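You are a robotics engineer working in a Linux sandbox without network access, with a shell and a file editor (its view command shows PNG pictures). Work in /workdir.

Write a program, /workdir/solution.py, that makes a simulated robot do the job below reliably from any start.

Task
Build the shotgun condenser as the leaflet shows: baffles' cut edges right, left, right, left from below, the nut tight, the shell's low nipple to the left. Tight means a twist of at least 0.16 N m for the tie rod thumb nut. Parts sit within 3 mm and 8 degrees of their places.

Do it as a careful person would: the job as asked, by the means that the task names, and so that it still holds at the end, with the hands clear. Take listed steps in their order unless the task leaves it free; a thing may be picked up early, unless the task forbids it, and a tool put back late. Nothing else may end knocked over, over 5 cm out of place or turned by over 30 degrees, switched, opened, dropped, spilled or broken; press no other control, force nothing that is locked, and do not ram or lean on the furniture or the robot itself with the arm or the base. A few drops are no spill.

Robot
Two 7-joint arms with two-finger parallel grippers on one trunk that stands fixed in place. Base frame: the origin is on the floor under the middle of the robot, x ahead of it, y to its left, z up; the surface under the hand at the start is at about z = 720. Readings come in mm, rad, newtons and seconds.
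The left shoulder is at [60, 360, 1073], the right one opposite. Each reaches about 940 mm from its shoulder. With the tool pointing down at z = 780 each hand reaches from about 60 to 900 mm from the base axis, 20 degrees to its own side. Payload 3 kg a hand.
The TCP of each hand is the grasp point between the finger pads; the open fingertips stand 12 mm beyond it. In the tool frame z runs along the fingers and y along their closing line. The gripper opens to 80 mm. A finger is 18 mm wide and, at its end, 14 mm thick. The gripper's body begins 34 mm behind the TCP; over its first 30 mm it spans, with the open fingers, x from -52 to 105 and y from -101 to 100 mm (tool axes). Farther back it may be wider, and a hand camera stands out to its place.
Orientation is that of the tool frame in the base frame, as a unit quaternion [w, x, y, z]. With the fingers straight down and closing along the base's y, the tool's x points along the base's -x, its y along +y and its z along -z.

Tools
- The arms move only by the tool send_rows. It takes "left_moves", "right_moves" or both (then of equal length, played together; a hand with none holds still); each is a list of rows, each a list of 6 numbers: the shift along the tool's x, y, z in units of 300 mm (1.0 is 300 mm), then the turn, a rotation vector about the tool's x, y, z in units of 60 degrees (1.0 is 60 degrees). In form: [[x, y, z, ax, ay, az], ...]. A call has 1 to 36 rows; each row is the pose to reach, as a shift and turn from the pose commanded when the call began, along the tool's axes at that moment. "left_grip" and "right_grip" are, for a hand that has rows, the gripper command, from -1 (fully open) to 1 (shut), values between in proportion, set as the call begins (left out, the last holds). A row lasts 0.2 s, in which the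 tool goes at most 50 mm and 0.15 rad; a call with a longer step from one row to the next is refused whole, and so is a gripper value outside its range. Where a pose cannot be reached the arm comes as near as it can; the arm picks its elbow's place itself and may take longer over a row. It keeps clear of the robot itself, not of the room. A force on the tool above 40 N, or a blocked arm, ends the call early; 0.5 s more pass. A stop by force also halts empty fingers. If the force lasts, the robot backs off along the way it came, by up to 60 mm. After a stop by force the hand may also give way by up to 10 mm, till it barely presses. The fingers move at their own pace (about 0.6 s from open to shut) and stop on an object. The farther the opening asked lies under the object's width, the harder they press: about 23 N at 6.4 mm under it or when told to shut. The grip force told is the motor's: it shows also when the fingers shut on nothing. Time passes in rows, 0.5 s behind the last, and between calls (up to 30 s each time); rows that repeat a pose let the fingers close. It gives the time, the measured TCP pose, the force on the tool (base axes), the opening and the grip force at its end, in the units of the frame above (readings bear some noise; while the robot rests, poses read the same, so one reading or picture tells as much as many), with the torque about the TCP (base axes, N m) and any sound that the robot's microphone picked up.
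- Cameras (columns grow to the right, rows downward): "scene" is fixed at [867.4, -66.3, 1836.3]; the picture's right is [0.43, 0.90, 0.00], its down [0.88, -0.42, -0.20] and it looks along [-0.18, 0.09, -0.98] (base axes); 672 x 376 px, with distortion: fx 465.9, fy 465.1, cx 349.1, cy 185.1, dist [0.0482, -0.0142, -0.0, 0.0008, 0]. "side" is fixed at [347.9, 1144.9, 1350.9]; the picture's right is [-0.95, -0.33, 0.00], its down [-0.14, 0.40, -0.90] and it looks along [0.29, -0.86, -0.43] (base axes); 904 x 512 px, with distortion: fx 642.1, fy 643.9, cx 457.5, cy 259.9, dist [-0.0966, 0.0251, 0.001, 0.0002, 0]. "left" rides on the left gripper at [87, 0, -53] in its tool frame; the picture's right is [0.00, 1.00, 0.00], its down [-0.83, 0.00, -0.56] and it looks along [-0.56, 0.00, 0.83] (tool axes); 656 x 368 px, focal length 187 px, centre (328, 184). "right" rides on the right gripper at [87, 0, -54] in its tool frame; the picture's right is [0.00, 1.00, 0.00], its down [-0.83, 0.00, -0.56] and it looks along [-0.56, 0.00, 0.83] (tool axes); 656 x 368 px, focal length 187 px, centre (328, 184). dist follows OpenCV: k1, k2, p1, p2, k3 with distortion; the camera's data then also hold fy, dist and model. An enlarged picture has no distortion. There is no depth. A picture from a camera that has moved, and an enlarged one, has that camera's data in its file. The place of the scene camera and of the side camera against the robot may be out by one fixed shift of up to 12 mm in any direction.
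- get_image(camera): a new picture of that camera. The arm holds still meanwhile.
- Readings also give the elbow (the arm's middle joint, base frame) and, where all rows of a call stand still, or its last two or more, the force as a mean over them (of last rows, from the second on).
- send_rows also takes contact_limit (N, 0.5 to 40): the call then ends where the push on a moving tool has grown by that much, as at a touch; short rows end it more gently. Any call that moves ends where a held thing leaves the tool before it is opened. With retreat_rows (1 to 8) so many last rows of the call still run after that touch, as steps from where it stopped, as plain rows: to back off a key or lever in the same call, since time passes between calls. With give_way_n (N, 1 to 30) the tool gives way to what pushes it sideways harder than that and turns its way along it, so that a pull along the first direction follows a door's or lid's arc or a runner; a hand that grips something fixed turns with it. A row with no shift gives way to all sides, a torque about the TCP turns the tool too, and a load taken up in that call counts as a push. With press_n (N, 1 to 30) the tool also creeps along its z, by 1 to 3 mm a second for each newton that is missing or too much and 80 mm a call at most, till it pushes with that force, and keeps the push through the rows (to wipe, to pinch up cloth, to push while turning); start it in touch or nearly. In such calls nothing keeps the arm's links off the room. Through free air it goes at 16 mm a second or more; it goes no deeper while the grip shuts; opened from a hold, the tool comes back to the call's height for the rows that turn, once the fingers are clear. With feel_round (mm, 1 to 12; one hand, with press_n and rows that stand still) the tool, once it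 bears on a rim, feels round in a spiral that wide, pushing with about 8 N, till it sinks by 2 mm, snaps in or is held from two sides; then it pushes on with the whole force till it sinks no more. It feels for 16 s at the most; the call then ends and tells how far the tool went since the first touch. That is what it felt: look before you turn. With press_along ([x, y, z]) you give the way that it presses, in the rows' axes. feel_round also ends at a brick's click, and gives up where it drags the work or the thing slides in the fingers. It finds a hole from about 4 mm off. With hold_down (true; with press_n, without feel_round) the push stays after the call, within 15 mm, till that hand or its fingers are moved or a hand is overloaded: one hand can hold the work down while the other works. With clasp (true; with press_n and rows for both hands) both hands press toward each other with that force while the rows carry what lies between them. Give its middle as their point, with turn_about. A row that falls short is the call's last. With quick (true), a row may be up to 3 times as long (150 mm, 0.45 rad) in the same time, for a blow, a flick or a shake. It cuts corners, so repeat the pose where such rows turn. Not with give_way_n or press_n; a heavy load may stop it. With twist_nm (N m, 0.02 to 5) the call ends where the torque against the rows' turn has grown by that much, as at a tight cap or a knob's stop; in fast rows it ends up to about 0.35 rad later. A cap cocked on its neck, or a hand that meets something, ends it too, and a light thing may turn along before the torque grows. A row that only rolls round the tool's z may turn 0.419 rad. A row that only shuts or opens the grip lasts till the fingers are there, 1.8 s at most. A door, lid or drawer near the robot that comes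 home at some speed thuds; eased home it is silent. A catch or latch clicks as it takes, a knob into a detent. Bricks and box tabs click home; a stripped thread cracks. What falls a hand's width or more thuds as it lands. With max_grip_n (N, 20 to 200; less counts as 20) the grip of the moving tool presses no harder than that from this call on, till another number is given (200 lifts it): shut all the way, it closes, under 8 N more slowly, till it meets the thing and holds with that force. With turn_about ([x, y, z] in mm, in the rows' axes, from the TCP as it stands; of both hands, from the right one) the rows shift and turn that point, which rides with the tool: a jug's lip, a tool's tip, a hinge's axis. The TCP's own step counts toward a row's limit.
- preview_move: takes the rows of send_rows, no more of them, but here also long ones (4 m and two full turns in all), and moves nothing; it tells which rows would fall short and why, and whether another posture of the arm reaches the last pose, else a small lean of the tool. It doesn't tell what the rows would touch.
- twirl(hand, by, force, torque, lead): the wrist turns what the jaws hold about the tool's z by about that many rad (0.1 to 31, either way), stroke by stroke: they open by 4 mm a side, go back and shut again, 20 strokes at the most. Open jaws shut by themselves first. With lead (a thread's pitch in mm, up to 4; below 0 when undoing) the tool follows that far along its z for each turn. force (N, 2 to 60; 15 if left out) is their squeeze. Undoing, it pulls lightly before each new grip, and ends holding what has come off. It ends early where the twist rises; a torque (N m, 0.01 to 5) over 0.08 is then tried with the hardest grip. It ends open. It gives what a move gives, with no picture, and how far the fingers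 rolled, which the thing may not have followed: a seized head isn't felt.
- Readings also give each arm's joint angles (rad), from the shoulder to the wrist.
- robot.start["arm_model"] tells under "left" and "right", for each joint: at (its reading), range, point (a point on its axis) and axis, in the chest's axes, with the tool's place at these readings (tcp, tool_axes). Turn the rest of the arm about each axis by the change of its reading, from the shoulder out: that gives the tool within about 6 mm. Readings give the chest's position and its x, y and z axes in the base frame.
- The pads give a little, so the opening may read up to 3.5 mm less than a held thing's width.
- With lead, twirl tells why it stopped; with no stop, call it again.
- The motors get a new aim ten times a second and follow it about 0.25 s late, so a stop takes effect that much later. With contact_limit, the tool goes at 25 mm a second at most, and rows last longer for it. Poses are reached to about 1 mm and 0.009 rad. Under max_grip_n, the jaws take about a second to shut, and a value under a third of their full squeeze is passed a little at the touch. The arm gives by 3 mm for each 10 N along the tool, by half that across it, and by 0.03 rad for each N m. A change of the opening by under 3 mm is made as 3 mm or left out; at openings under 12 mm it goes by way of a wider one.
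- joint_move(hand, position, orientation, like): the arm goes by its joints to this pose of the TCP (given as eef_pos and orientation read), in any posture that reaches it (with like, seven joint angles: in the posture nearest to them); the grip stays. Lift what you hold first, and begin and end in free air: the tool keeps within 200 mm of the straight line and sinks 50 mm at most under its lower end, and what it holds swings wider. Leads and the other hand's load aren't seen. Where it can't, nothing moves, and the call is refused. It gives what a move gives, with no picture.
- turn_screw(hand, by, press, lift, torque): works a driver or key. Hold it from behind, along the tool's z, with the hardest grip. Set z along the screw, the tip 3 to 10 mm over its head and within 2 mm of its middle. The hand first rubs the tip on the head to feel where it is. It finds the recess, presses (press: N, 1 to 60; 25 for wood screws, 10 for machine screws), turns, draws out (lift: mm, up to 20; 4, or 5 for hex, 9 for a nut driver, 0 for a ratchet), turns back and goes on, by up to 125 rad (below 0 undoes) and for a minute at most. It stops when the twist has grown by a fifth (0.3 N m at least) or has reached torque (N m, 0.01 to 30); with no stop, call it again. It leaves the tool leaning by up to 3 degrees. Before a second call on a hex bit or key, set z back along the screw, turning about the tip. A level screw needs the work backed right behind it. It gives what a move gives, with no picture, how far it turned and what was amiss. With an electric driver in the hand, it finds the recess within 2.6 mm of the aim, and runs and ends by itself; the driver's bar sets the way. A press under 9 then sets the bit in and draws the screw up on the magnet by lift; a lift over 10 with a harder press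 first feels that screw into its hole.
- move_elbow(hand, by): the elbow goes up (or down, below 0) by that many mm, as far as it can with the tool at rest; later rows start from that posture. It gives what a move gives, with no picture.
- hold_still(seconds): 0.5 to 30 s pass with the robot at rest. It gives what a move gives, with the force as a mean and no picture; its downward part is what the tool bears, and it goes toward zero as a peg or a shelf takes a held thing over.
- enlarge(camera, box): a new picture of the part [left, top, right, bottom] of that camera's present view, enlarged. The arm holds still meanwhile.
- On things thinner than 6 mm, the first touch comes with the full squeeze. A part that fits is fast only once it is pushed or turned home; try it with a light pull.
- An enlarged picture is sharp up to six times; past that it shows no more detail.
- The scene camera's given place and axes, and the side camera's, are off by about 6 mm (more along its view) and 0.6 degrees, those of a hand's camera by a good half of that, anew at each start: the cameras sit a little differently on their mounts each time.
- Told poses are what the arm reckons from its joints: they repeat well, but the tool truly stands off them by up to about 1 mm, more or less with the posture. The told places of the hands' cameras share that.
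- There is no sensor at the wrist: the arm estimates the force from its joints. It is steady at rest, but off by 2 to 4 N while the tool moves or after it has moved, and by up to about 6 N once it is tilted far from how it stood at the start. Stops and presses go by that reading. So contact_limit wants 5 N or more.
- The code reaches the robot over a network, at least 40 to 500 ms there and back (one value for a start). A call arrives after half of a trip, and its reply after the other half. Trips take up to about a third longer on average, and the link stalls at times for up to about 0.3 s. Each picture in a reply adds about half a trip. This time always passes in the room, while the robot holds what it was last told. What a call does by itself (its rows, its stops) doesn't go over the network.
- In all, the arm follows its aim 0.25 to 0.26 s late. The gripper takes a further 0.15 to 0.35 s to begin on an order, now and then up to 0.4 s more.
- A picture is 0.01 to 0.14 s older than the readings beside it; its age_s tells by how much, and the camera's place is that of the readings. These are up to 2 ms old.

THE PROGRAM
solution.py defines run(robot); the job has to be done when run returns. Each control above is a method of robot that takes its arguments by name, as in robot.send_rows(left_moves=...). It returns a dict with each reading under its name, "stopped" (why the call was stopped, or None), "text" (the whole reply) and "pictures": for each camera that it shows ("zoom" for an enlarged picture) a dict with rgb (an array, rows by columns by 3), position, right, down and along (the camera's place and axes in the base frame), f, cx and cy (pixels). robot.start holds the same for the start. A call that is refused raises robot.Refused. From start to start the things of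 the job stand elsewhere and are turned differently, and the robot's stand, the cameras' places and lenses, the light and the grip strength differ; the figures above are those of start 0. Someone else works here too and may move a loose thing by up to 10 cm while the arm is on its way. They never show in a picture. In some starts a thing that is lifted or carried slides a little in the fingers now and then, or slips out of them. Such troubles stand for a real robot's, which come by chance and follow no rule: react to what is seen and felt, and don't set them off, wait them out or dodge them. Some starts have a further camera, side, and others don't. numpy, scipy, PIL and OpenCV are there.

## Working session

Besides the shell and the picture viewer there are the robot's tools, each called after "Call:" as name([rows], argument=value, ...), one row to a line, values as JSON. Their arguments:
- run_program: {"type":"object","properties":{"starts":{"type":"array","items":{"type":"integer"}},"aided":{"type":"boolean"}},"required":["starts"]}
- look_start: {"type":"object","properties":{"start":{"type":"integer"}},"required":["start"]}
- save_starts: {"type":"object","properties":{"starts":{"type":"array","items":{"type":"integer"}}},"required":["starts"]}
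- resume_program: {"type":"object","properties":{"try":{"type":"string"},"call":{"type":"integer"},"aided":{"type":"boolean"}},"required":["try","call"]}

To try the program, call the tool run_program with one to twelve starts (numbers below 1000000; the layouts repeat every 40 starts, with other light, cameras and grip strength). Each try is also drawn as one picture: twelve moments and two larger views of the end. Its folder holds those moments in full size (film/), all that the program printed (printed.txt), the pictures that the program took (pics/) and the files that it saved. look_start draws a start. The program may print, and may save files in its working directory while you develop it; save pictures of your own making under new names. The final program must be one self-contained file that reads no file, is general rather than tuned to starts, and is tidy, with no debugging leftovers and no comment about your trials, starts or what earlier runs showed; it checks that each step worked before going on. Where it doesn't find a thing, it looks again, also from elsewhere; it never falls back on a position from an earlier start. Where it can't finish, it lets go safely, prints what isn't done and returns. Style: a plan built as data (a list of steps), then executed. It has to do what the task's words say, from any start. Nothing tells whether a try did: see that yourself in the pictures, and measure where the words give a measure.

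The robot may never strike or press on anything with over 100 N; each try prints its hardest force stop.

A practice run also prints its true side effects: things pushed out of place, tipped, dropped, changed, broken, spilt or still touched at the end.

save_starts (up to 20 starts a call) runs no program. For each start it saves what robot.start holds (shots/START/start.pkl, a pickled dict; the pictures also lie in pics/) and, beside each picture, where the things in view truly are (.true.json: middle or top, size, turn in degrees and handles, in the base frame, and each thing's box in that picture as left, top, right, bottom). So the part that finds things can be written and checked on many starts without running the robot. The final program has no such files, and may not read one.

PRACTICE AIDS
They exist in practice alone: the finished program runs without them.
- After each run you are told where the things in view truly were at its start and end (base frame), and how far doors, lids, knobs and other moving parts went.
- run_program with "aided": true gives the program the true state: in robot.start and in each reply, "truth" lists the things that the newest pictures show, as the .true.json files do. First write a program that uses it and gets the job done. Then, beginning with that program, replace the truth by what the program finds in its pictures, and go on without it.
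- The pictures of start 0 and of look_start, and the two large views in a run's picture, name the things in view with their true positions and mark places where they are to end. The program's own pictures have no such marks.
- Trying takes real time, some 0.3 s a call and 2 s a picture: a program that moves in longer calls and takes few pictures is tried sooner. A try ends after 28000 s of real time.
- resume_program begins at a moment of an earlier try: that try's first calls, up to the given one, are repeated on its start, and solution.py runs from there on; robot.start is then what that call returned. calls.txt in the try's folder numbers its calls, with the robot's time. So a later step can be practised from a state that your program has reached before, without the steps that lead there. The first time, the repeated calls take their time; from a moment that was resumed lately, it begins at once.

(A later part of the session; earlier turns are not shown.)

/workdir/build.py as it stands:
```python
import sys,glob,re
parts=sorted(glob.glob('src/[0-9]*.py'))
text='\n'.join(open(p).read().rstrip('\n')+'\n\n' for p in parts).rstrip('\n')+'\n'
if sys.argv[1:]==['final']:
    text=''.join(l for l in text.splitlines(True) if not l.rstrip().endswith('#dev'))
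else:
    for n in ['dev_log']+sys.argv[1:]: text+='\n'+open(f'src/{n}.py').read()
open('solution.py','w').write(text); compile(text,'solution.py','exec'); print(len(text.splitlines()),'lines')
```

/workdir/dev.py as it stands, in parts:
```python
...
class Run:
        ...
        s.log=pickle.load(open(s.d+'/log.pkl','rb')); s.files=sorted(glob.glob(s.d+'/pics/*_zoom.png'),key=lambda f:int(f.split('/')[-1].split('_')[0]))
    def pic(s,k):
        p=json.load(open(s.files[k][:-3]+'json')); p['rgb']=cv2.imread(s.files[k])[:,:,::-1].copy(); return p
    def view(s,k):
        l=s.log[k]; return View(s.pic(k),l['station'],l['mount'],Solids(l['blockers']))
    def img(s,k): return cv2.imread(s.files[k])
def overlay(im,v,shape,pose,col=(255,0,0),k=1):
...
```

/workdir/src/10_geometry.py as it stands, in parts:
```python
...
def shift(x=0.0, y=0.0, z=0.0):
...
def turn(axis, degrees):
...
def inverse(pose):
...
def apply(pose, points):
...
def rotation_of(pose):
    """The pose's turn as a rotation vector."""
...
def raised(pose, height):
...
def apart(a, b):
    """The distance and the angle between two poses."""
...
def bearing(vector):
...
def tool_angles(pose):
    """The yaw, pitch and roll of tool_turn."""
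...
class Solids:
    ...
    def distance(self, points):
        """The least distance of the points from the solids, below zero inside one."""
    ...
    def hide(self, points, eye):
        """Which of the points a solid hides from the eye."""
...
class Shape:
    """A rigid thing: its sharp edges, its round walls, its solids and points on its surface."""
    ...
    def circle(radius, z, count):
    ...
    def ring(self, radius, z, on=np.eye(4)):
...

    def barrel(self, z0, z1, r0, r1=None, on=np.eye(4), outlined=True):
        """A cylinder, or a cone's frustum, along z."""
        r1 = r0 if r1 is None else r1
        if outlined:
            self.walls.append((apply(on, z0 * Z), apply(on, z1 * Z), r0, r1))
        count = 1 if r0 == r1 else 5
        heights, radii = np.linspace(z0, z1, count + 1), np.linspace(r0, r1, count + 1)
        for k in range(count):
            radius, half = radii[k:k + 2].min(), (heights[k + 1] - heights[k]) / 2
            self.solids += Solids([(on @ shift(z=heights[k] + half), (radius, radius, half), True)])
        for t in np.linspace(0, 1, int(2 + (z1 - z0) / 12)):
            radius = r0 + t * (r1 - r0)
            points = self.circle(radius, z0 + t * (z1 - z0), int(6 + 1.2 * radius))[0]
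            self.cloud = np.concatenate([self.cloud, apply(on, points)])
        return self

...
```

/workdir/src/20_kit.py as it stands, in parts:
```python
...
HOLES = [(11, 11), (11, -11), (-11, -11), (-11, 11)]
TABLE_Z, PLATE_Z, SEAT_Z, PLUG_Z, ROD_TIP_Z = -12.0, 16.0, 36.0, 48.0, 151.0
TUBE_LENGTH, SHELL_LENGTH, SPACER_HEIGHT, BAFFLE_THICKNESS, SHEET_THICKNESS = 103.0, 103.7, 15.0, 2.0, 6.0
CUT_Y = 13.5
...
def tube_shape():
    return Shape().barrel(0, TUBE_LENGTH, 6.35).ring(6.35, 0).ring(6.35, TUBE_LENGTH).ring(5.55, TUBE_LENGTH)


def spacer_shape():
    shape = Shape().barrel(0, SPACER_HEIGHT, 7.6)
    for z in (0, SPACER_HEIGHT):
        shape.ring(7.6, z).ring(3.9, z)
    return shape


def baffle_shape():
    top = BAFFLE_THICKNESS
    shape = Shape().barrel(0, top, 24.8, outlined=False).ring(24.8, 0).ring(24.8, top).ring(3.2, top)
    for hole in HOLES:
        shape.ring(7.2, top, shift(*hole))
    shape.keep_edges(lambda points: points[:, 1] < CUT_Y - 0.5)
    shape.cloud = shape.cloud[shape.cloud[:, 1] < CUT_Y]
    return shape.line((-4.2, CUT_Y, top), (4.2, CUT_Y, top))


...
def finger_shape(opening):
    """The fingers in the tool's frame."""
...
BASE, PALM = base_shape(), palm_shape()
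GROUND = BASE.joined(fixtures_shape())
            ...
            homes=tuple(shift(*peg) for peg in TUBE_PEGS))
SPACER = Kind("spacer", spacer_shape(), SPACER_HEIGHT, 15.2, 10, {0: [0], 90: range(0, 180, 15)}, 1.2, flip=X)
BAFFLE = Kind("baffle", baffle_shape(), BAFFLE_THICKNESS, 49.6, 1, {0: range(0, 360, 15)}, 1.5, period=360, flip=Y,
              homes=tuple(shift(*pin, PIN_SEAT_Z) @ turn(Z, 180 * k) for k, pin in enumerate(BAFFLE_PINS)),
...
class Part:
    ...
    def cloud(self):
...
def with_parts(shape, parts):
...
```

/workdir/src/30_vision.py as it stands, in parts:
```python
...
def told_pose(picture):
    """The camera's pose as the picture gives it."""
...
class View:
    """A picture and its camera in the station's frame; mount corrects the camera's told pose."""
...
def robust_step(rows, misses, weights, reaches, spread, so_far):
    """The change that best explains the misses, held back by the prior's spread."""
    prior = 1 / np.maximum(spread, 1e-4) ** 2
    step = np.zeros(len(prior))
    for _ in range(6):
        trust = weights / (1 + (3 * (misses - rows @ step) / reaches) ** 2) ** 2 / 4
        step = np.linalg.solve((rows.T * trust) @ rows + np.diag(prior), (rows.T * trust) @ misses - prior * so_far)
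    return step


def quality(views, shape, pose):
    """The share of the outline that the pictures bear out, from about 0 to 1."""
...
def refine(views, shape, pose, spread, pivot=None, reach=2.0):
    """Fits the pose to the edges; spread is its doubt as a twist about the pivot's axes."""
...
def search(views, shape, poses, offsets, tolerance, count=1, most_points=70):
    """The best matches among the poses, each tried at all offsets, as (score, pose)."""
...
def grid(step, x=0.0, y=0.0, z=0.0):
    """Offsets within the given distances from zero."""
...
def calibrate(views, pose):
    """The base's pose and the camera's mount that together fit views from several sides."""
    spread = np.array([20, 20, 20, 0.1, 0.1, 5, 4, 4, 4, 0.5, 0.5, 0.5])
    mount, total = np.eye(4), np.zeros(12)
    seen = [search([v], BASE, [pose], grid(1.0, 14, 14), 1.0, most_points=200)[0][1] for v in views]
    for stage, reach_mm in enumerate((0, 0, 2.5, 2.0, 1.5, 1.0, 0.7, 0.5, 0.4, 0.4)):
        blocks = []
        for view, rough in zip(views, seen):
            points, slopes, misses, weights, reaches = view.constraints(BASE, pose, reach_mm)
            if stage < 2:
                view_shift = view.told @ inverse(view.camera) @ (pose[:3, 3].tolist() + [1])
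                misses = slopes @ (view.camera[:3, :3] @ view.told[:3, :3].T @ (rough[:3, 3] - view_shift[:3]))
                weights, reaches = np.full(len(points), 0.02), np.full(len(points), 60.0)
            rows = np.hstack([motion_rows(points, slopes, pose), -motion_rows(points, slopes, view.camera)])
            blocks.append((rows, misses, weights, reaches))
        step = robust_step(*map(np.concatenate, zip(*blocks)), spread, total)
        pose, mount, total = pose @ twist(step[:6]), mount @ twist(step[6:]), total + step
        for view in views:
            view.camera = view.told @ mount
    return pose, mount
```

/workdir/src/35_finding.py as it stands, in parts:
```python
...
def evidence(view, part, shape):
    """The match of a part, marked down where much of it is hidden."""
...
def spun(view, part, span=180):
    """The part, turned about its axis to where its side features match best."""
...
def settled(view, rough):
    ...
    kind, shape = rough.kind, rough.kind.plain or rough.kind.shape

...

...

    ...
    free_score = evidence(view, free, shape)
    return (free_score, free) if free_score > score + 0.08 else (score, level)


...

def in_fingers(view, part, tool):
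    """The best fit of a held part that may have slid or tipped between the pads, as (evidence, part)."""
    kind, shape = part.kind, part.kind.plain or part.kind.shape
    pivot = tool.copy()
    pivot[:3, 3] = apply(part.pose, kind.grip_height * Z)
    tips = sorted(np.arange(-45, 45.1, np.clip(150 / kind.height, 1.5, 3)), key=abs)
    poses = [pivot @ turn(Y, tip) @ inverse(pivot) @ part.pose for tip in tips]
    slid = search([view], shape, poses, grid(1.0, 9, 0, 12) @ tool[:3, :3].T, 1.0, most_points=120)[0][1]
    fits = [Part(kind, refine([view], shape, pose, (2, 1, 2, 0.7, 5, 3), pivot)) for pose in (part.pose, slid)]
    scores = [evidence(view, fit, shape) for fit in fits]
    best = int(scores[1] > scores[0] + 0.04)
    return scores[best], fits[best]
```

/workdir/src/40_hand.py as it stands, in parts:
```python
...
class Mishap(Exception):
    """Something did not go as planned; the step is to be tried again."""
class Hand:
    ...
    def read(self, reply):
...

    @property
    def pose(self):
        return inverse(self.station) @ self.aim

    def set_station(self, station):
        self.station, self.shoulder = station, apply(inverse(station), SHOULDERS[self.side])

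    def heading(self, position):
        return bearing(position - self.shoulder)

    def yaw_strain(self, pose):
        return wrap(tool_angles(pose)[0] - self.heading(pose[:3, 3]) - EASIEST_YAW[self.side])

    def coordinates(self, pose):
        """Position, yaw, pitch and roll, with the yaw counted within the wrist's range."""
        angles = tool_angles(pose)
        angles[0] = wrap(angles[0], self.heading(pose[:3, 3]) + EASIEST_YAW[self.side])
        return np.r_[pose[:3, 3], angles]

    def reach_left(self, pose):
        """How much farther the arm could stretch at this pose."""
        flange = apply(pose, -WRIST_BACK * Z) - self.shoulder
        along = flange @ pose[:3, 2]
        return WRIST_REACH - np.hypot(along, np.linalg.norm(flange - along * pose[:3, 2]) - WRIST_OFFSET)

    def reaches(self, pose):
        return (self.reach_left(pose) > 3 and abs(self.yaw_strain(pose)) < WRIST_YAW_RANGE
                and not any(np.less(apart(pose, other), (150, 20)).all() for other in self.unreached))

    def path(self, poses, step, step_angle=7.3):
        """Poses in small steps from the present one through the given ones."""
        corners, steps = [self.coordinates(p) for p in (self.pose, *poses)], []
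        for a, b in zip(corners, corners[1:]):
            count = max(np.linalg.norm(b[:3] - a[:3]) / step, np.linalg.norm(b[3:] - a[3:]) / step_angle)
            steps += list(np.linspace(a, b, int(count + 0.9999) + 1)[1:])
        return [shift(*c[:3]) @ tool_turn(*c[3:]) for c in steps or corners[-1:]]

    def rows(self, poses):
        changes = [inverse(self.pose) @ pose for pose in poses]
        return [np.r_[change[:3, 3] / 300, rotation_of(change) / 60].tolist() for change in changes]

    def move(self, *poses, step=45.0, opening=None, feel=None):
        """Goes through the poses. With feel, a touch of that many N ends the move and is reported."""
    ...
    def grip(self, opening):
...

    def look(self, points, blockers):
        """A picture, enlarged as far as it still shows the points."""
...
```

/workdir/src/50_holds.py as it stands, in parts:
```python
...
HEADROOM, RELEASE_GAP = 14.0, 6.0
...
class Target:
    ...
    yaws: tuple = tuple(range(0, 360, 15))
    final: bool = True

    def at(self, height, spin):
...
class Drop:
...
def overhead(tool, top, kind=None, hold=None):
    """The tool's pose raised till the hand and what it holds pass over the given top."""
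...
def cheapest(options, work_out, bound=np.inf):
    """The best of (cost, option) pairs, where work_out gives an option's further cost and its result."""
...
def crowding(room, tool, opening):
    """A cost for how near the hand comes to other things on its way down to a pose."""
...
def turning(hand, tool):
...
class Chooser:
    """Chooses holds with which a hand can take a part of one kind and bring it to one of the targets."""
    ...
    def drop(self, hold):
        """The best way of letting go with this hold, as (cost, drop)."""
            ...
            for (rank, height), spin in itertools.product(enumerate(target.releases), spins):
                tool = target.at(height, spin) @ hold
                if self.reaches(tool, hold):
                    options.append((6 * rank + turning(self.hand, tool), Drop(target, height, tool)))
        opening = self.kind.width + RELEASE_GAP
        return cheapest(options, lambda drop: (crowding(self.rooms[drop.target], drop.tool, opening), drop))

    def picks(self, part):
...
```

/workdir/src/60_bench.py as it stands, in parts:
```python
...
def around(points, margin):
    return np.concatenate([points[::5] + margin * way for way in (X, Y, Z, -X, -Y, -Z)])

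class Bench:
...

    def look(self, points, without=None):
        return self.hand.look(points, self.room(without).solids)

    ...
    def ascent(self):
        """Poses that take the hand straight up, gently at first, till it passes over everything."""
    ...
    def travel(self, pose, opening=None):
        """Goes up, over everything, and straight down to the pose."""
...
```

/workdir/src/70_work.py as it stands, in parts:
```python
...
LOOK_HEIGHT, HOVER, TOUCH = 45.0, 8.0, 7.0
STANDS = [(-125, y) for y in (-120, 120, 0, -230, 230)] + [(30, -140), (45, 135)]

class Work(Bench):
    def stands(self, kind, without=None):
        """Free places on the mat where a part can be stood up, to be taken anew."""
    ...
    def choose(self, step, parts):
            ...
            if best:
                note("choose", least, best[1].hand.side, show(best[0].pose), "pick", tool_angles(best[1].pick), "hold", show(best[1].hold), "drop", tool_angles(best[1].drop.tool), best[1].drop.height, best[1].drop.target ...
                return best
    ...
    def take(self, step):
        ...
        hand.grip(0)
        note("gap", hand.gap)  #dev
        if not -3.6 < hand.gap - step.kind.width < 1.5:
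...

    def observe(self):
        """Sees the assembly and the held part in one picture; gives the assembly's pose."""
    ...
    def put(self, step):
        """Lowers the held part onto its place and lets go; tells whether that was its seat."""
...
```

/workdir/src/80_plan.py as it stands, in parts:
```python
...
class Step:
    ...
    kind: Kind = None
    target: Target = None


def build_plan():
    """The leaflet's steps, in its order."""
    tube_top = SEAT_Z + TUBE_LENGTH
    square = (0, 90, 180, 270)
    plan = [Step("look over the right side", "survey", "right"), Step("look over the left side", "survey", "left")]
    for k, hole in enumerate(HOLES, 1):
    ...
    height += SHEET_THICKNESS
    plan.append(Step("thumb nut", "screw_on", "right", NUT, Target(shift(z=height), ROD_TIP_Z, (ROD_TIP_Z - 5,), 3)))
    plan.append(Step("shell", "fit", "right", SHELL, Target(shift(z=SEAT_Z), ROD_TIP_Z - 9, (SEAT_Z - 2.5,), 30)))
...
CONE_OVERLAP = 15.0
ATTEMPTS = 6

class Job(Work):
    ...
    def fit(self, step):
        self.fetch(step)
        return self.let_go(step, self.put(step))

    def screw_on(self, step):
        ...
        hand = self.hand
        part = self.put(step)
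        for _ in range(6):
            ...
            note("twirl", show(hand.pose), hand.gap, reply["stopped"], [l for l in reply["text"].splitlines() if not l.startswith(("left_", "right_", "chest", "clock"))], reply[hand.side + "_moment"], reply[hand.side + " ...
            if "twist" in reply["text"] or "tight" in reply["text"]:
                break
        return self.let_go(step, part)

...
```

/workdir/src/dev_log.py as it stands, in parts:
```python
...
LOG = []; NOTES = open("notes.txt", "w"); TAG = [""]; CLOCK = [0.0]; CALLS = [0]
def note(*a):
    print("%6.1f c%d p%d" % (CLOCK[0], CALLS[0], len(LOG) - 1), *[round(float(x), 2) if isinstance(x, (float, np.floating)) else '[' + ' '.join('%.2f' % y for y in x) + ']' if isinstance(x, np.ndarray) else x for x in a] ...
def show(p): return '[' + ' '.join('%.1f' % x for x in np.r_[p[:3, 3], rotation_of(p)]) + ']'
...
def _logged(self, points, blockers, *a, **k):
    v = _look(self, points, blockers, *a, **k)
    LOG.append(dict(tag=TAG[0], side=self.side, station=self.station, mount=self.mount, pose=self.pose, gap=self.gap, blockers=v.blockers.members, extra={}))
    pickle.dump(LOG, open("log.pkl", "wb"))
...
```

View /workdir/v/a.png

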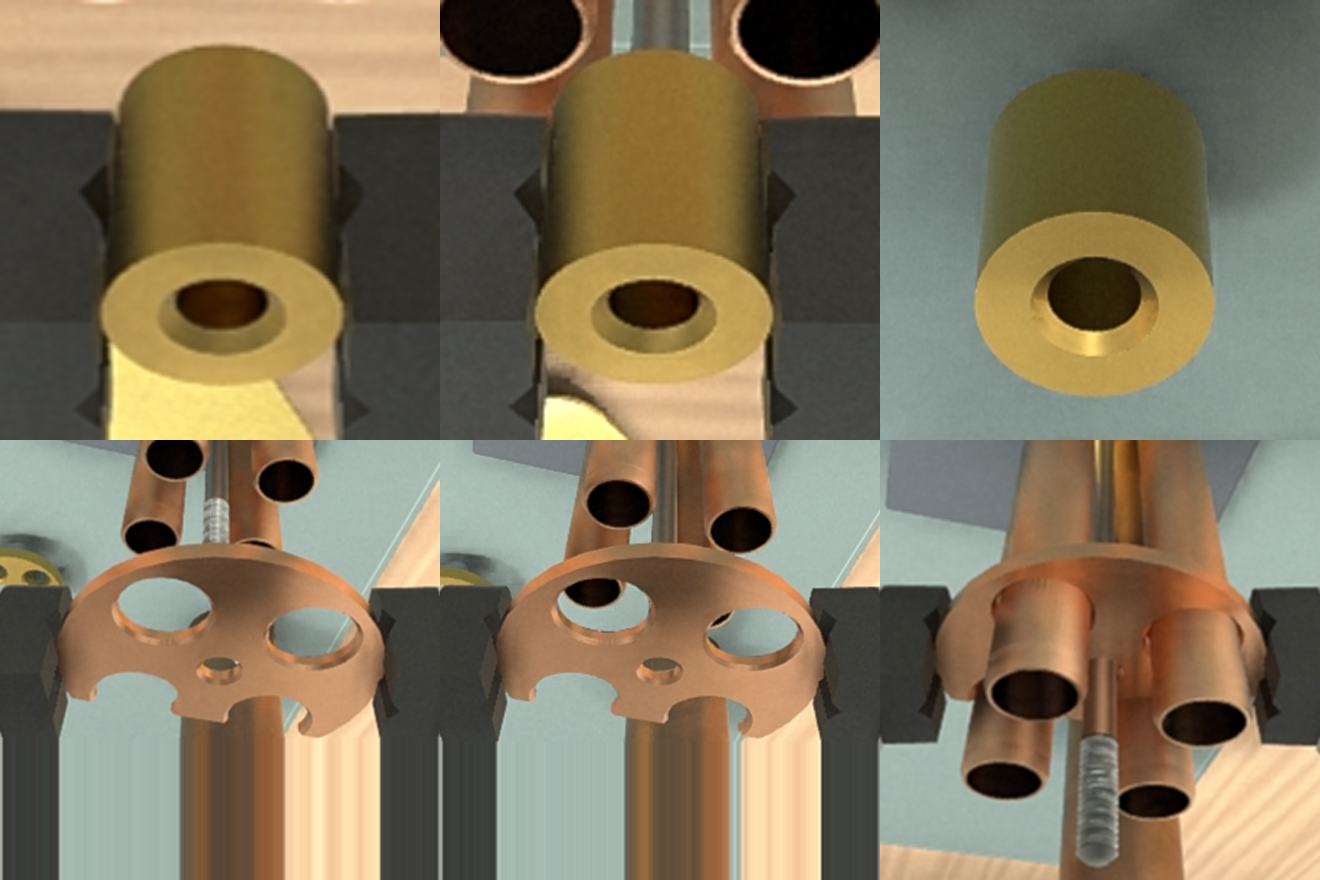

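```bash
cd /workdir && git init -q 2>/dev/null; git add src *.py 2>/dev/null; git commit -qm "first full program" 2>/dev/null; python3 - <<'E'
import re
def sub(path, old, new, count=1):
    t=open(path).read(); assert old in t, (path, old[:60]); open(path,'w').write(t.replace(old,new,count))
g='src/10_geometry.py'
sub(g,'''    def barrel(self, z0, z1, r0, r1=None, on=np.eye(4), outlined=True):
        """A cylinder, or a cone's frustum, along z."""''','''    def barrel(self, z0, z1, r0, r1=None, on=np.eye(4), outlined=True, bevel=0.0):
        """A cylinder, or a cone's frustum, along z; bevelled ends hide nothing."""''')
sub(g,'heights, radii = np.linspace(z0, z1, count + 1)','heights, radii = np.linspace(z0 + bevel, z1 - bevel, count + 1)')
k='src/20_kit.py'
sub(k,'0.0, 16.0, 36.0, 48.0, 151.0' if False else '-12.0, 16.0, 36.0, 48.0, 151.0','-12.0, 16.0, 36.0, 48.0, 151.5')
sub(k,'103.0, 103.7, 15.0, 2.0, 6.0','103.0, 103.5, 15.0, 2.5, 6.0')
sub(k,'''    return Shape().barrel(0, TUBE_LENGTH, 6.35).ring(6.35, 0).ring(6.35, TUBE_LENGTH).ring(5.55, TUBE_LENGTH)''',
'''    shape = Shape().barrel(0, TUBE_LENGTH, 6.35, bevel=1.5)
    return shape.ring(5.85, 0).ring(5.85, TUBE_LENGTH).ring(5.35, TUBE_LENGTH)''')
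sub(k,'SPACER_HEIGHT, 7.6)','SPACER_HEIGHT, 7.2)')
sub(k,'shape.ring(7.6, z).ring(3.9, z)','shape.ring(7.2, z).ring(3.85, z)')
sub(k,'.barrel(0, top, 24.8, outlined=False).ring(24.8, 0).ring(24.8, top).ring(3.2, top)','.barrel(0, top, 24.9, outlined=False).ring(24.9, 0).ring(24.9, top).ring(3.55, top)')
sub(k,'shape.ring(7.2, top, shift(*hole))','shape.ring(7.27, top, shift(*hole))')
sub(k,'SPACER_HEIGHT, 15.2, 10','SPACER_HEIGHT, 14.4, 10')
sub(k,'BAFFLE_THICKNESS, 49.6, 1,','BAFFLE_THICKNESS, 49.8, 1,')
v='src/30_vision.py'
sub(v,'** 2) ** 2 / 4\n','** 2) ** 2\n')
sub(v,'np.full(len(points), 0.02)','np.full(len(points), 0.005)')
f='src/35_finding.py'
sub(f,'''    return (free_score, free) if free_score > score + 0.08 else (score, level)''',
'''    leaning = free_score > score + 0.15 and abs(GROUND.solids.distance(free.cloud)) < 2.5
    return (free_score, free) if leaning else (score, level)''')
t=open(f).read(); t=t[:t.index('def in_fingers')]+'''def in_fingers(view, part, tool):
    """The best fit of a held part, as (evidence, part); it may have slid or tipped between the pads."""
    kind, shape = part.kind, part.kind.plain or part.kind.shape
    pivot = tool.copy()
    pivot[:3, 3] = apply(part.pose, kind.grip_height * Z)
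    tips = sorted(np.arange(-45, 45.1, np.clip(150 / kind.height, 1.5, 3)), key=abs)
    poses = [pivot @ turn(Y, tip) @ inverse(pivot) @ part.pose for tip in tips]
    slid = search([view], shape, poses, grid(1.0, 9, 0, 12) @ tool[:3, :3].T, 1.0, most_points=120)[0][1]
    kept, free = (0.5, 0.5, 0.5, 0.4, 0.4, 1.5), (4, 1, 4, 0.7, 8, 4)
    fits = [Part(kind, refine([view], shape, pose, spread, pivot))
            for pose, spread in ((part.pose, kept), (part.pose, free), (slid, free))]
    scores = [evidence(view, fit, shape) for fit in fits]
    note("fits", *[f"{s:.2f}{show(inverse(pivot) @ f.pose @ inverse(part.pose) @ pivot)}" for s, f in zip(scores, fits)])  #dev
    best = int(np.argmax(np.subtract(scores, (0, 0.03, 0.06))))
    return scores[best], fits[best]
'''
open(f,'w').write(t)
h='src/40_hand.py'
t=open(h).read(); t=t[:t.index('    def look(')]+'''    def look(self, points, blockers, tiles=1):
        """A picture that just shows the points, pieced together from so many enlargements at the most."""
        size = np.array(self.lens["rgb"].shape[1::-1], float)
        local = apply(inverse(self.pose @ self.camera_in_tool @ self.mount), points)
        pixels = (self.lens["cx"], self.lens["cy"]) + self.lens["f"] * local[:, :2] / np.maximum(local[:, 2:], 20)
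        low, high = np.clip([pixels.min(0) - 2, pixels.max(0) + 2], 0, size)
        tile = size * np.clip(max((high - low) / size / (1, tiles)), 1 / 6, 0.99)
        count = int(np.clip(np.ceil((high - low)[1] / tile[1] - 0.01), 1, size[1] // tile[1]))
        whole = tile * (1, count)
        corner = np.clip((low + high - whole) / 2, 0, size - whole)
        boxes = [np.r_[corner + tile * (0, k), corner + tile * (1, k + 1)].tolist() for k in range(count)]
        pictures = [self.robot.enlarge(camera=self.side, box=box)["pictures"]["zoom"] for box in boxes]
        self.tiles = pictures  #dev
        picture = dict(pictures[-1], cy=pictures[0]["cy"], rgb=np.concatenate([p["rgb"] for p in pictures]))
        self.aim = told_pose(picture) @ inverse(self.camera_in_tool)
        fingers = finger_shape(round(self.gap)).solids.at(self.pose)
        return View(picture, self.station, self.mount, blockers + fingers)
'''
open(h,'w').write(t)
o='src/50_holds.py'
sub(o,'''        opening = self.kind.width + RELEASE_GAP
        return cheapest(options, lambda drop: (crowding(self.rooms[drop.target], drop.tool, opening), drop))
''','''
        def work_out(drop):
            room, eye = self.rooms[drop.target], (drop.tool @ self.hand.camera_in_tool)[:3, 3]
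            hidden = room.solids.hide(apply(drop.tool @ inverse(hold), self.kind.shape.cloud[::3]), eye).mean()
            return crowding(room, drop.tool, self.kind.width + RELEASE_GAP) + 8 * hidden, drop

        return cheapest(options, work_out)
''')
b='src/60_bench.py'
sub(b,'''    def look(self, points, without=None):
        return self.hand.look(points, self.room(without).solids)''','''    def look(self, points, without=None, tiles=1):
        return self.hand.look(points, self.room(without).solids, tiles)''')
sub(b,'points[::5] + margin','points + margin')
d='src/dev_log.py'
sub(d,"blockers=v.blockers.members, extra={}))","blockers=v.blockers.members, extra={}, count=len(self.tiles)))\n    if len(self.tiles) > 1 and (abs(self.tiles[0]['cy'] - self.tiles[1]['cy'] - 368) > 0.05 or apart(told_pose(self.tiles[0]), told_pose(self.tiles[-1]))[0] > 0.15): note('TILES', self.tiles[0]['cy'] - self.tiles[1]['cy'], apart(told_pose(self.tiles[0]), told_pose(self.tiles[-1])))")
sub('dev.py','''    def pic(s,k):
        p=json.load(open(s.files[k][:-3]+'json')); p['rgb']=cv2.imread(s.files[k])[:,:,::-1].copy(); return p''','''    def span(s,k):
        a=sum(l.get('count',1) for l in s.log[:k]); return s.files[a:a+s.log[k].get('count',1)]
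    def pic(s,k):
        F=s.span(k); p=json.load(open(F[-1][:-3]+'json')); p['cy']=json.load(open(F[0][:-3]+'json'))['cy']; p['rgb']=s.img(k)[:,:,::-1].copy(); return p''')
sub('dev.py','def img(s,k): return cv2.imread(s.files[k])','def img(s,k): return np.concatenate([cv2.imread(f) for f in s.span(k)])')
E
cat montage.py; cat runs/010_start2/pics/050_zoom.json | head -40; ls runs/010_start2/pics | head -12
```

```text
import sys,cv2,numpy as np
def montage(files,cols,out,scale=1.0,labels=None):
    ims=[cv2.imread(f) if isinstance(f,str) else f for f in files]
    h=max(i.shape[0] for i in ims); w=max(i.shape[1] for i in ims)
    rows=(len(ims)+cols-1)//cols
    M=np.zeros((rows*h,cols*w,3),np.uint8)
    for k,i in enumerate(ims):
        r,c=divmod(k,cols); M[r*h:r*h+i.shape[0],c*w:c*w+i.shape[1]]=i
        if labels: cv2.putText(M,str(labels[k]),(c*w+4,r*h+18),0,0.6,(0,0,255),2)
    if scale!=1: M=cv2.resize(M,None,fx=scale,fy=scale,interpolation=cv2.INTER_AREA if scale<1 else cv2.INTER_CUBIC)
    cv2.imwrite(out,M)
{"position": [449.8, 220.3, 1083.4], "right": [0.0041, 1.0, 0.0021], "down": [0.826, -0.0046, 0.5635], "along": [0.5635, -0.0006, -0.8261], "f": 1120.6, "cx": 246.1, "cy": 160.3, "age_s": 0.042}000_left.json
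000_left.png
000_right.json
000_right.png
000_scene.json
000_scene.png
000_side.json
000_side.png
003_zoom.json
003_zoom.png
006_zoom.json
006_zoom.png
```

```bash
cd /workdir && python3 - <<'E'
def sub(path, old, new, count=1):
    t=open(path).read(); assert old in t, (path, old[:60]); open(path,'w').write(t.replace(old,new,count))
o='src/50_holds.py'
sub(o,'''    target: Target
    height: float
    tool: np.ndarray
''','''    target: Target
    pose: np.ndarray                # the part's pose as it is let go
    hold: np.ndarray                # the hold for which it was chosen

    @property
    def tool(self):
        return self.pose @ self.hold
''')
sub(o,'''                tool = target.at(height, spin) @ hold
                if self.reaches(tool, hold):
                    options.append((6 * rank + turning(self.hand, tool), Drop(target, height, tool)))''','''                drop = Drop(target, target.at(height, spin), hold)
                if self.reaches(drop.tool, hold):
                    options.append((6 * rank + turning(self.hand, drop.tool), drop))''')
sub(o,'apply(drop.tool @ inverse(hold), self.kind.shape.cloud[::3])','apply(drop.pose, self.kind.shape.cloud[::3])')
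w='src/70_work.py'
t=open(w).read(); t=t[:t.index('    def observe(')].replace('best[1].drop.height','best[1].drop.pose[2, 3]')+'''    @property
    def held(self):
        return Part(self.carry.part.kind, self.hand.pose @ inverse(self.carry.hold))

    def observe(self):
        """Sees the held part and the base in one picture; corrects the hold and gives the base's pose."""
        carry = self.carry
        for margin in (5, 40):
            view = self.look(np.concatenate([around(self.held.cloud, margin), COLLAR]), tiles=3)
            score, seen = in_fingers(view, self.held, self.hand.pose)
            LOG[-1]["extra"].update(held=(seen.kind.name, seen.pose), prior=self.held.pose)  #dev
            if score > 0.4:
                seen = spun(view, seen, 12)
                carry.hold = inverse(seen.pose) @ self.hand.pose
                return self.base_pose(view, seen) if carry.drop.target.final else np.eye(4)
        raise Mishap("the part is not to be seen in the fingers")

    def base_pose(self, view, part):
        """Where the base stands against the hand in this posture."""
        blockers = view.blockers
        view.blockers = with_parts(Shape(), self.loose + self.built + [part]).solids + self.hand.fingers
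        pose = refine([view], BASE, np.eye(4), (0.7, 0.7, 0.5, 0.07, 0.07, 0.15), shift(z=PLUG_Z), 2.0)
        note("base", quality([view], BASE, pose), (apply(pose, 140 * Z) - 140 * Z), rotation_of(pose))  #dev
        LOG[-1]["extra"]["assembly"] = pose  #dev
        view.blockers = blockers
        return pose

    def replan(self, *choices):
        """Chooses anew how to let go, for the hold as it now is, from the first list of targets that allows it."""
        for targets in choices:
            drop = Chooser(self.hand, self.held.kind, targets, self.room(), self.top).drop(self.carry.hold)[1]
            if drop:
                note("replan", tool_angles(drop.tool), show(drop.pose), drop.target.final)  #dev
                self.carry.drop = drop
                return self.travel(self.overhead(drop.tool))
        raise Mishap("the part cannot be set down as it is held")

    def align(self, targets):
        """Brings the held part squarely over its place; gives the tool's pose for letting go."""
        carry = self.carry
        self.travel(self.overhead(carry.drop.pose @ carry.hold))
        for _ in range(7):
            base, drop, held = self.observe(), carry.drop, self.held
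            if np.greater(apart(drop.hold, carry.hold), (3, 4)).any():
                self.replan(targets, self.stands(held.kind))
                continue
            hover = raised(base @ drop.pose, drop.target.entry + HOVER - drop.pose[2, 3])
            offset = (held.pose - hover)[:3, 3]
            note("miss", offset, rotation_of(held.pose @ inverse(hover)))  #dev
            if np.hypot(*offset[:2]) < 1.5 and -3 < offset[2] < 10 and apart(held.pose, hover)[1] < 1.5:
                return base @ drop.pose @ carry.hold
            self.hand.move(raised(hover @ carry.hold, max(offset[2], 6)), hover @ carry.hold, step=30)
        raise Mishap("the part does not keep still over its place")

    def lower(self, targets):
        """Lowers the held part onto its place, as far as it goes; gives the part as it is then seen."""
        release = self.align(targets)
        target, height = self.carry.drop.target, self.carry.drop.pose[2, 3]
        heights = np.arange(target.entry + HOVER - 2, height, -2.0)
        self.hand.move(*[raised(release, h - height) for h in heights], release, step=5, feel=TOUCH)
        note("lowered", self.hand.pose[2, 3] - release[2, 3], self.hand.reply[self.hand.side + "_force"])  #dev
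        base = self.observe()
        part = Part(self.held.kind, inverse(base) @ self.held.pose)
        offset = (part.pose - target.at(max(height, target.seat[2, 3]), 0))[:3, 3]
        note("before release", offset, rotation_of(part.pose @ inverse(self.carry.drop.pose)))  #dev
        if np.hypot(*offset[:2]) > 2.5 or offset[2] > target.slack or part.tilt > 7:
            raise Mishap("the part has not gone on")
        return part

    def let_go(self, part):
        """Opens the fingers and rises; tells whether the part has come to its seat."""
        hand, target, kind = self.hand, self.carry.drop.target, part.kind
        hand.grip(kind.width + RELEASE_GAP)
        self.carry = None
        hand.move(*[raised(hand.pose, h) for h in (3, 8, 16, 25)])
        spin = bearing((inverse(target.seat) @ part.pose)[:2, 0])
        if target.final and kind.period:
            spin = kind.period * round(spin / kind.period)
        part.pose = target.seat @ turn(Z, spin)
        if not target.final:
            self.loose.append(part)
            return False
        self.check_seat(part, target)
        self.built.append(part)
        return True

    def check_seat(self, part, target):
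        shape, rise = part.kind.shape, target.entry - part.pose[2, 3]
        column = np.concatenate([part.cloud, part.cloud + (max(target.releases) - part.pose[2, 3]) * Z])
        view = self.look(np.concatenate([around(column, 5), COLLAR]), tiles=3)
        base = self.base_pose(view, part)
        matches = search([view], shape, [base @ raised(part.pose, h) for h in np.arange(-3, rise)],
                         np.zeros((1, 3)), 0.6, most_points=999)
        seen = refine([view], shape, matches[0][1], (0.4, 0.4, 1, 1, 1, 3), reach=1.5)
        note("seat", [(round(s, 2), round(p[2, 3] - part.pose[2, 3])) for s, p in matches[:4]], quality([view], shape, seen), show(inverse(base @ part.pose) @ seen))  #dev
        LOG[-1]["extra"].update(held=(part.kind.name, seen), prior=base @ part.pose)  #dev

    def recover(self):
        """Takes the hand up out of trouble, and notes a part that has got away."""
        hand = self.hand
        if self.carry:
            hand.grip(0)
            if hand.gap < self.carry.part.kind.width / 2:
                self.lost_at[self.carry.part.kind] = hand.pose[:3, 3]
                self.carry = None
        hand.move(*self.ascent())
'''
t=t.replace('STANDS = [','COLLAR = Shape.circle(42, 20, 12)[0]\nSTANDS = [')
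open(w,'w').write(t)
sub(o,'''    final: bool = True
''','''    slack: float = 3.0              # how far above its place of release it may come to a stop
    final: bool = True
''')
h='src/40_hand.py'
sub(h,'''        fingers = finger_shape(round(self.gap)).solids.at(self.pose)
        return View(picture, self.station, self.mount, blockers + fingers)''','''        return View(picture, self.station, self.mount, blockers + self.fingers)''')
sub(h,'''    def set_station(''','''    @property
    def fingers(self):
        return finger_shape(round(self.gap)).solids.at(self.pose)

    def set_station(''')
p='src/80_plan.py'
sub(p,'return self.let_go(step, self.put(step))','return self.let_go(self.lower([step.target]))')
sub(p,'part = self.put(step)','part = self.lower([step.target])')
sub(p,'''            if "twist" in reply["text"] or "tight" in reply["text"]:
                break
        return self.let_go(step, part)''','''            self.look(np.concatenate([around(part.cloud, 12), part.cloud - 14 * Z]), tiles=2)  #dev
            if hand.pose[2, 3] - self.carry.hold[2, 3] < step.target.seat[2, 3] + 1 and _ > 1:
                break
        return self.let_go(part)''')
sub(p,'(ROD_TIP_Z - 5,), 3)','(ROD_TIP_Z - 7,), 3, slack=8)')
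sub(p,'ATTEMPTS = 6','ATTEMPTS = 3')
sub('src/70_work.py','note("gap", hand.gap)','note("gap", hand.gap, hand.reply[hand.side + "_finger_force"])')
sub('src/dev_log.py','''    print("%6.1f c%d p%d" % (CLOCK[0], CALLS[0], len(LOG) - 1),''','''    print("%6.1f c%d p%d" % (CLOCK[0], CALLS[0], len(LOG) - 1),''')
E
python3 build.py
```

```text
1452 lines
```

Call:
run_program(starts=[2,3,0])

```text
start 2: the program ran to its end; ended at 893 s after 513 calls; force stops 0; side effects: none; picture: runs/011_start2/film.png
truly, at the start (base frame, mm): vapour tube middle [665.0, 365.0, 783.0], turned -90.0 degrees; vapour tube middle [665.0, 305.0, 783.0], turned -90.0 degrees; vapour tube middle [665.0, 245.0, 783.0], turned -90.0 degrees; vapour tube middle [665.0, 185.0, 783.0], turned -90.0 degrees; brass spacer middle [481.0, 256.0, 739.0], turned 110.0 degrees; cut baffle middle [585.0, 386.0, 745.0], turned -90.0 degrees; brass spacer middle [683.0, 416.0, 739.0], turned -68.0 degrees; cut baffle middle [585.0, 294.0, 745.0], turned 90.0 degrees; brass spacer middle [472.0, 414.0, 739.0], turned -94.0 degrees; cut baffle middle [585.0, 226.0, 745.0], turned -90.0 degrees; brass spacer middle [494.0, 202.0, 739.0], turned 171.0 degrees; cut baffle middle [585.0, 134.0, 745.0], turned 90.0 degrees; brass spacer middle [575.0, 182.0, 739.0], turned -128.0 degrees; brass tube sheet middle [525.0, -185.0, 747.0], turned -90.0 degrees; condenser shell middle [650.0, -215.0, 784.0], turned -90.0 degrees; inlet cone middle [455.0, -264.0, 766.0], turned -40.0 degrees
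truly, at the end (base frame, mm): vapour tube middle [596.0, 16.0, 819.0], turned 150.0 degrees; vapour tube middle [574.0, 16.0, 819.0], turned -135.0 degrees; vapour tube middle [574.0, -6.0, 819.0], turned -45.0 degrees; vapour tube middle [596.0, -6.0, 819.0], turned -136.0 degrees; brass spacer middle [585.0, 5.0, 805.0], turned 123.0 degrees; cut baffle middle [585.0, 11.0, 831.0], turned -91.0 degrees; brass spacer middle [585.0, 5.0, 822.0], turned -68.0 degrees; cut baffle middle [585.0, -1.0, 849.0], turned 89.0 degrees; brass spacer middle [585.0, 5.0, 840.0], turned -112.0 degrees; cut baffle middle [585.0, 11.0, 796.0], turned -90.0 degrees; brass spacer middle [585.0, 5.0, 857.0], turned 153.0 degrees; cut baffle middle [585.0, -1.0, 814.0], turned 89.0 degrees; brass spacer middle [585.0, 5.0, 787.0], turned -38.0 degrees; brass tube sheet middle [585.0, 5.0, 868.0], turned -90.0 degrees; condenser shell middle [466.0, -98.0, 759.0], turned 17.0 degrees; inlet cone middle [455.0, -264.0, 766.0], turned -40.0 degrees
tube 2: the part has not gone on
tube 2: the part has not gone on
shell: the part does not keep still over its place
shell: the part does not keep still over its place
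shell: the part does not keep still over its place
Not done: shell, cone

start 3: the program ran to its end; ended at 1022 s after 479 calls; force stops 0; side effects: none; picture: runs/011_start3/film.png
truly, at the start (base frame, mm): vapour tube middle [715.0, 265.0, 783.0], turned -90.0 degrees; vapour tube middle [715.0, 205.0, 783.0], turned -90.0 degrees; vapour tube middle [715.0, 145.0, 783.0], turned -90.0 degrees; vapour tube middle [715.0, 85.0, 783.0], turned -90.0 degrees; brass spacer middle [493.0, 120.0, 739.0], turned 149.0 degrees; cut baffle middle [635.0, 286.0, 745.0], turned -90.0 degrees; brass spacer middle [493.0, 304.0, 739.0], turned 154.0 degrees; cut baffle middle [635.0, 194.0, 745.0], turned 90.0 degrees; brass spacer middle [511.0, 160.0, 739.0], turned 29.0 degrees; cut baffle middle [635.0, 126.0, 745.0], turned -90.0 degrees; brass spacer middle [537.0, 13.0, 739.0], turned 29.0 degrees; cut baffle middle [635.0, 34.0, 745.0], turned 90.0 degrees; brass spacer middle [555.0, 67.0, 739.0], turned -90.0 degrees; brass tube sheet middle [575.0, -285.0, 747.0], turned -90.0 degrees; condenser shell middle [700.0, -315.0, 784.0], turned -90.0 degrees; inlet cone middle [794.0, -431.0, 754.0], turned -171.0 degrees
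truly, at the end (base frame, mm): vapour tube middle [624.0, -106.0, 820.0], turned -45.0 degrees; vapour tube middle [646.0, -84.0, 819.0], turned -180.0 degrees; vapour tube middle [646.0, -106.0, 819.0], turned -135.0 degrees; vapour tube middle [624.0, -84.0, 820.0], turned -105.0 degrees; brass spacer middle [635.0, -95.0, 805.0], turned 178.0 degrees; cut baffle middle [635.0, -89.0, 831.0], turned -91.0 degrees; brass spacer middle [635.0, -95.0, 857.0], turned 155.0 degrees; cut baffle middle [635.0, -101.0, 848.0], turned 88.0 degrees; brass spacer middle [635.0, -95.0, 840.0], turned 64.0 degrees; cut baffle middle [635.0, -90.0, 796.0], turned -89.0 degrees; brass spacer middle [635.0, -95.0, 822.0], turned 70.0 degrees; cut baffle middle [635.0, -101.0, 814.0], turned 91.0 degrees; brass spacer middle [635.0, -95.0, 787.0], turned -69.0 degrees; brass tube sheet middle [635.0, -95.0, 868.0], turned -91.0 degrees; condenser shell middle [635.0, -95.0, 820.0], turned -90.0 degrees; inlet cone middle [635.0, -95.0, 889.0], turned -141.0 degrees
tube 2: the part has not gone on
tube 2: the part has not gone on
spacer 2: the part has not gone on
spacer 4: the part has not gone on
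Done.

start 0: the program crashed; ended at 66 s after 65 calls; force stops 0; side effects: none; picture: runs/011_start0/film.png
truly, at the start (base frame, mm): vapour tube middle [765.0, 265.0, 783.0], turned -90.0 degrees; vapour tube middle [765.0, 205.0, 783.0], turned -90.0 degrees; vapour tube middle [765.0, 145.0, 783.0], turned -90.0 degrees; vapour tube middle [765.0, 85.0, 783.0], turned -90.0 degrees; brass spacer middle [635.0, 339.0, 727.0], turned -43.0 degrees; cut baffle middle [685.0, 286.0, 745.0], turned -90.0 degrees; brass spacer middle [681.0, 337.0, 727.0], turned -14.0 degrees; cut baffle middle [685.0, 195.0, 745.0], turned 90.0 degrees; brass spacer middle [746.0, 174.0, 739.0], turned -45.0 degrees; cut baffle middle [685.0, 126.0, 745.0], turned -90.0 degrees; brass spacer middle [591.0, -22.0, 739.0], turned -2.0 degrees; cut baffle middle [685.0, 35.0, 745.0], turned 90.0 degrees; brass spacer middle [671.0, 81.0, 739.0], turned -118.0 degrees; brass tube sheet middle [625.0, -285.0, 747.0], turned -90.0 degrees; condenser shell middle [780.0, -356.0, 784.0], turned 12.0 degrees; inlet cone middle [614.0, -446.0, 766.0], turned 14.0 degrees
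truly, at the end (base frame, mm): vapour tube middle [765.0, 265.0, 783.0], turned -90.0 degrees; vapour tube middle [765.0, 205.0, 783.0], turned -90.0 degrees; vapour tube middle [765.0, 146.0, 783.0], turned -90.0 degrees; vapour tube middle [765.0, 85.0, 783.0], turned -90.0 degrees; brass spacer middle [635.0, 339.0, 727.0], turned -43.0 degrees; cut baffle middle [685.0, 286.0, 745.0], turned -90.0 degrees; brass spacer middle [681.0, 337.0, 727.0], turned -14.0 degrees; cut baffle middle [685.0, 195.0, 745.0], turned 90.0 degrees; brass spacer middle [746.0, 174.0, 739.0], turned -45.0 degrees; cut baffle middle [685.0, 126.0, 745.0], turned -90.0 degrees; brass spacer middle [591.0, -22.0, 739.0], turned -2.0 degrees; cut baffle middle [685.0, 35.0, 745.0], turned 90.0 degrees; brass spacer middle [671.0, 81.0, 739.0], turned -118.0 degrees; brass tube sheet middle [625.0, -285.0, 747.0], turned -90.0 degrees; condenser shell middle [780.0, -356.0, 784.0], turned 12.0 degrees; inlet cone middle [614.0, -446.0, 766.0], turned 14.0 degrees
tube 1: stopped in row 6 (left hand): the held thing left the tool; the commanded pose is now the measured one
Traceback (most recent call last):
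  File "solution.py", line 1418, in run
    if not job.perform(job.to_do[0]):
           ~~~~~~~~~~~^^^^^^^^^^^^^^
  File "solution.py", line 1404, in perform
    if getattr(self, step.action)(step):
       ~~~~~~~~~~~~~~~~~~~~~~~~~~^^^^^^
  File "solution.py", line 1385, in fit
    self.fetch(step)
    ~~~~~~~~~~^^^^^^
  File "solution.py", line 1381, in fetch
    self.find(step.kind, self.needed(step.kind), step.side)
    ~~~~~~~~~^^^^^^^^^^^^^^^^^^^^^^^^^^^^^^^^^^^^^^^^^^^^^^
  File "solution.py", line 1141, in find
    near = [((self.lost_at.pop(kind)[:2], (150, 150)), vantage) for vantage in VANTAGES]
              ~~~~~~~~~~~~~~~~^^^^^^
KeyError: Kind(name='tube', shape=<<run_path>.Shape object at 0x7fbb921edcd0>, height=103.0, width=12.7, grip_height=97, attitudes={0: [0], 90: range(0, 180, 6)}, tolerance=2.0, homes=(array([[  1.,   0.,   0.,  80.],
       [  0.,   1.,   0., 180.],
       [  0.,   0.,   1.,   0.],
       [  0.,   0.,   0.,   1.]]), array([[  1.,   0.,   0.,  80.],
       [  0.,   1.,   0., 240.],
       [  0.,   0.,   1.,   0.],
       [  0.,   0.,   0.,   1.]]), array([[  1.,   0.,   0.,  80.],
       [  0.,   1.,   0., 300.],
       [  0.,   0.,   1.,   0.],
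       [  0.,   0.,   0.,   1.]]), array([[  1.,   0.,   0.,  80.],
       [  0.,   1.,   0., 360.],
       [  0.,   0.,   1.,   0.],
       [  0.,   0.,   0.,   1.]])), period=0, flip=array([1., 0., 0.]), spins=(0, 15, 30, 45, 60, 75, 90, 105, 120, 135, 150, 165, 180, 195, 210, 225, 240, 255, 270, 285, 300, 315, 330, 345), plain=None)
```

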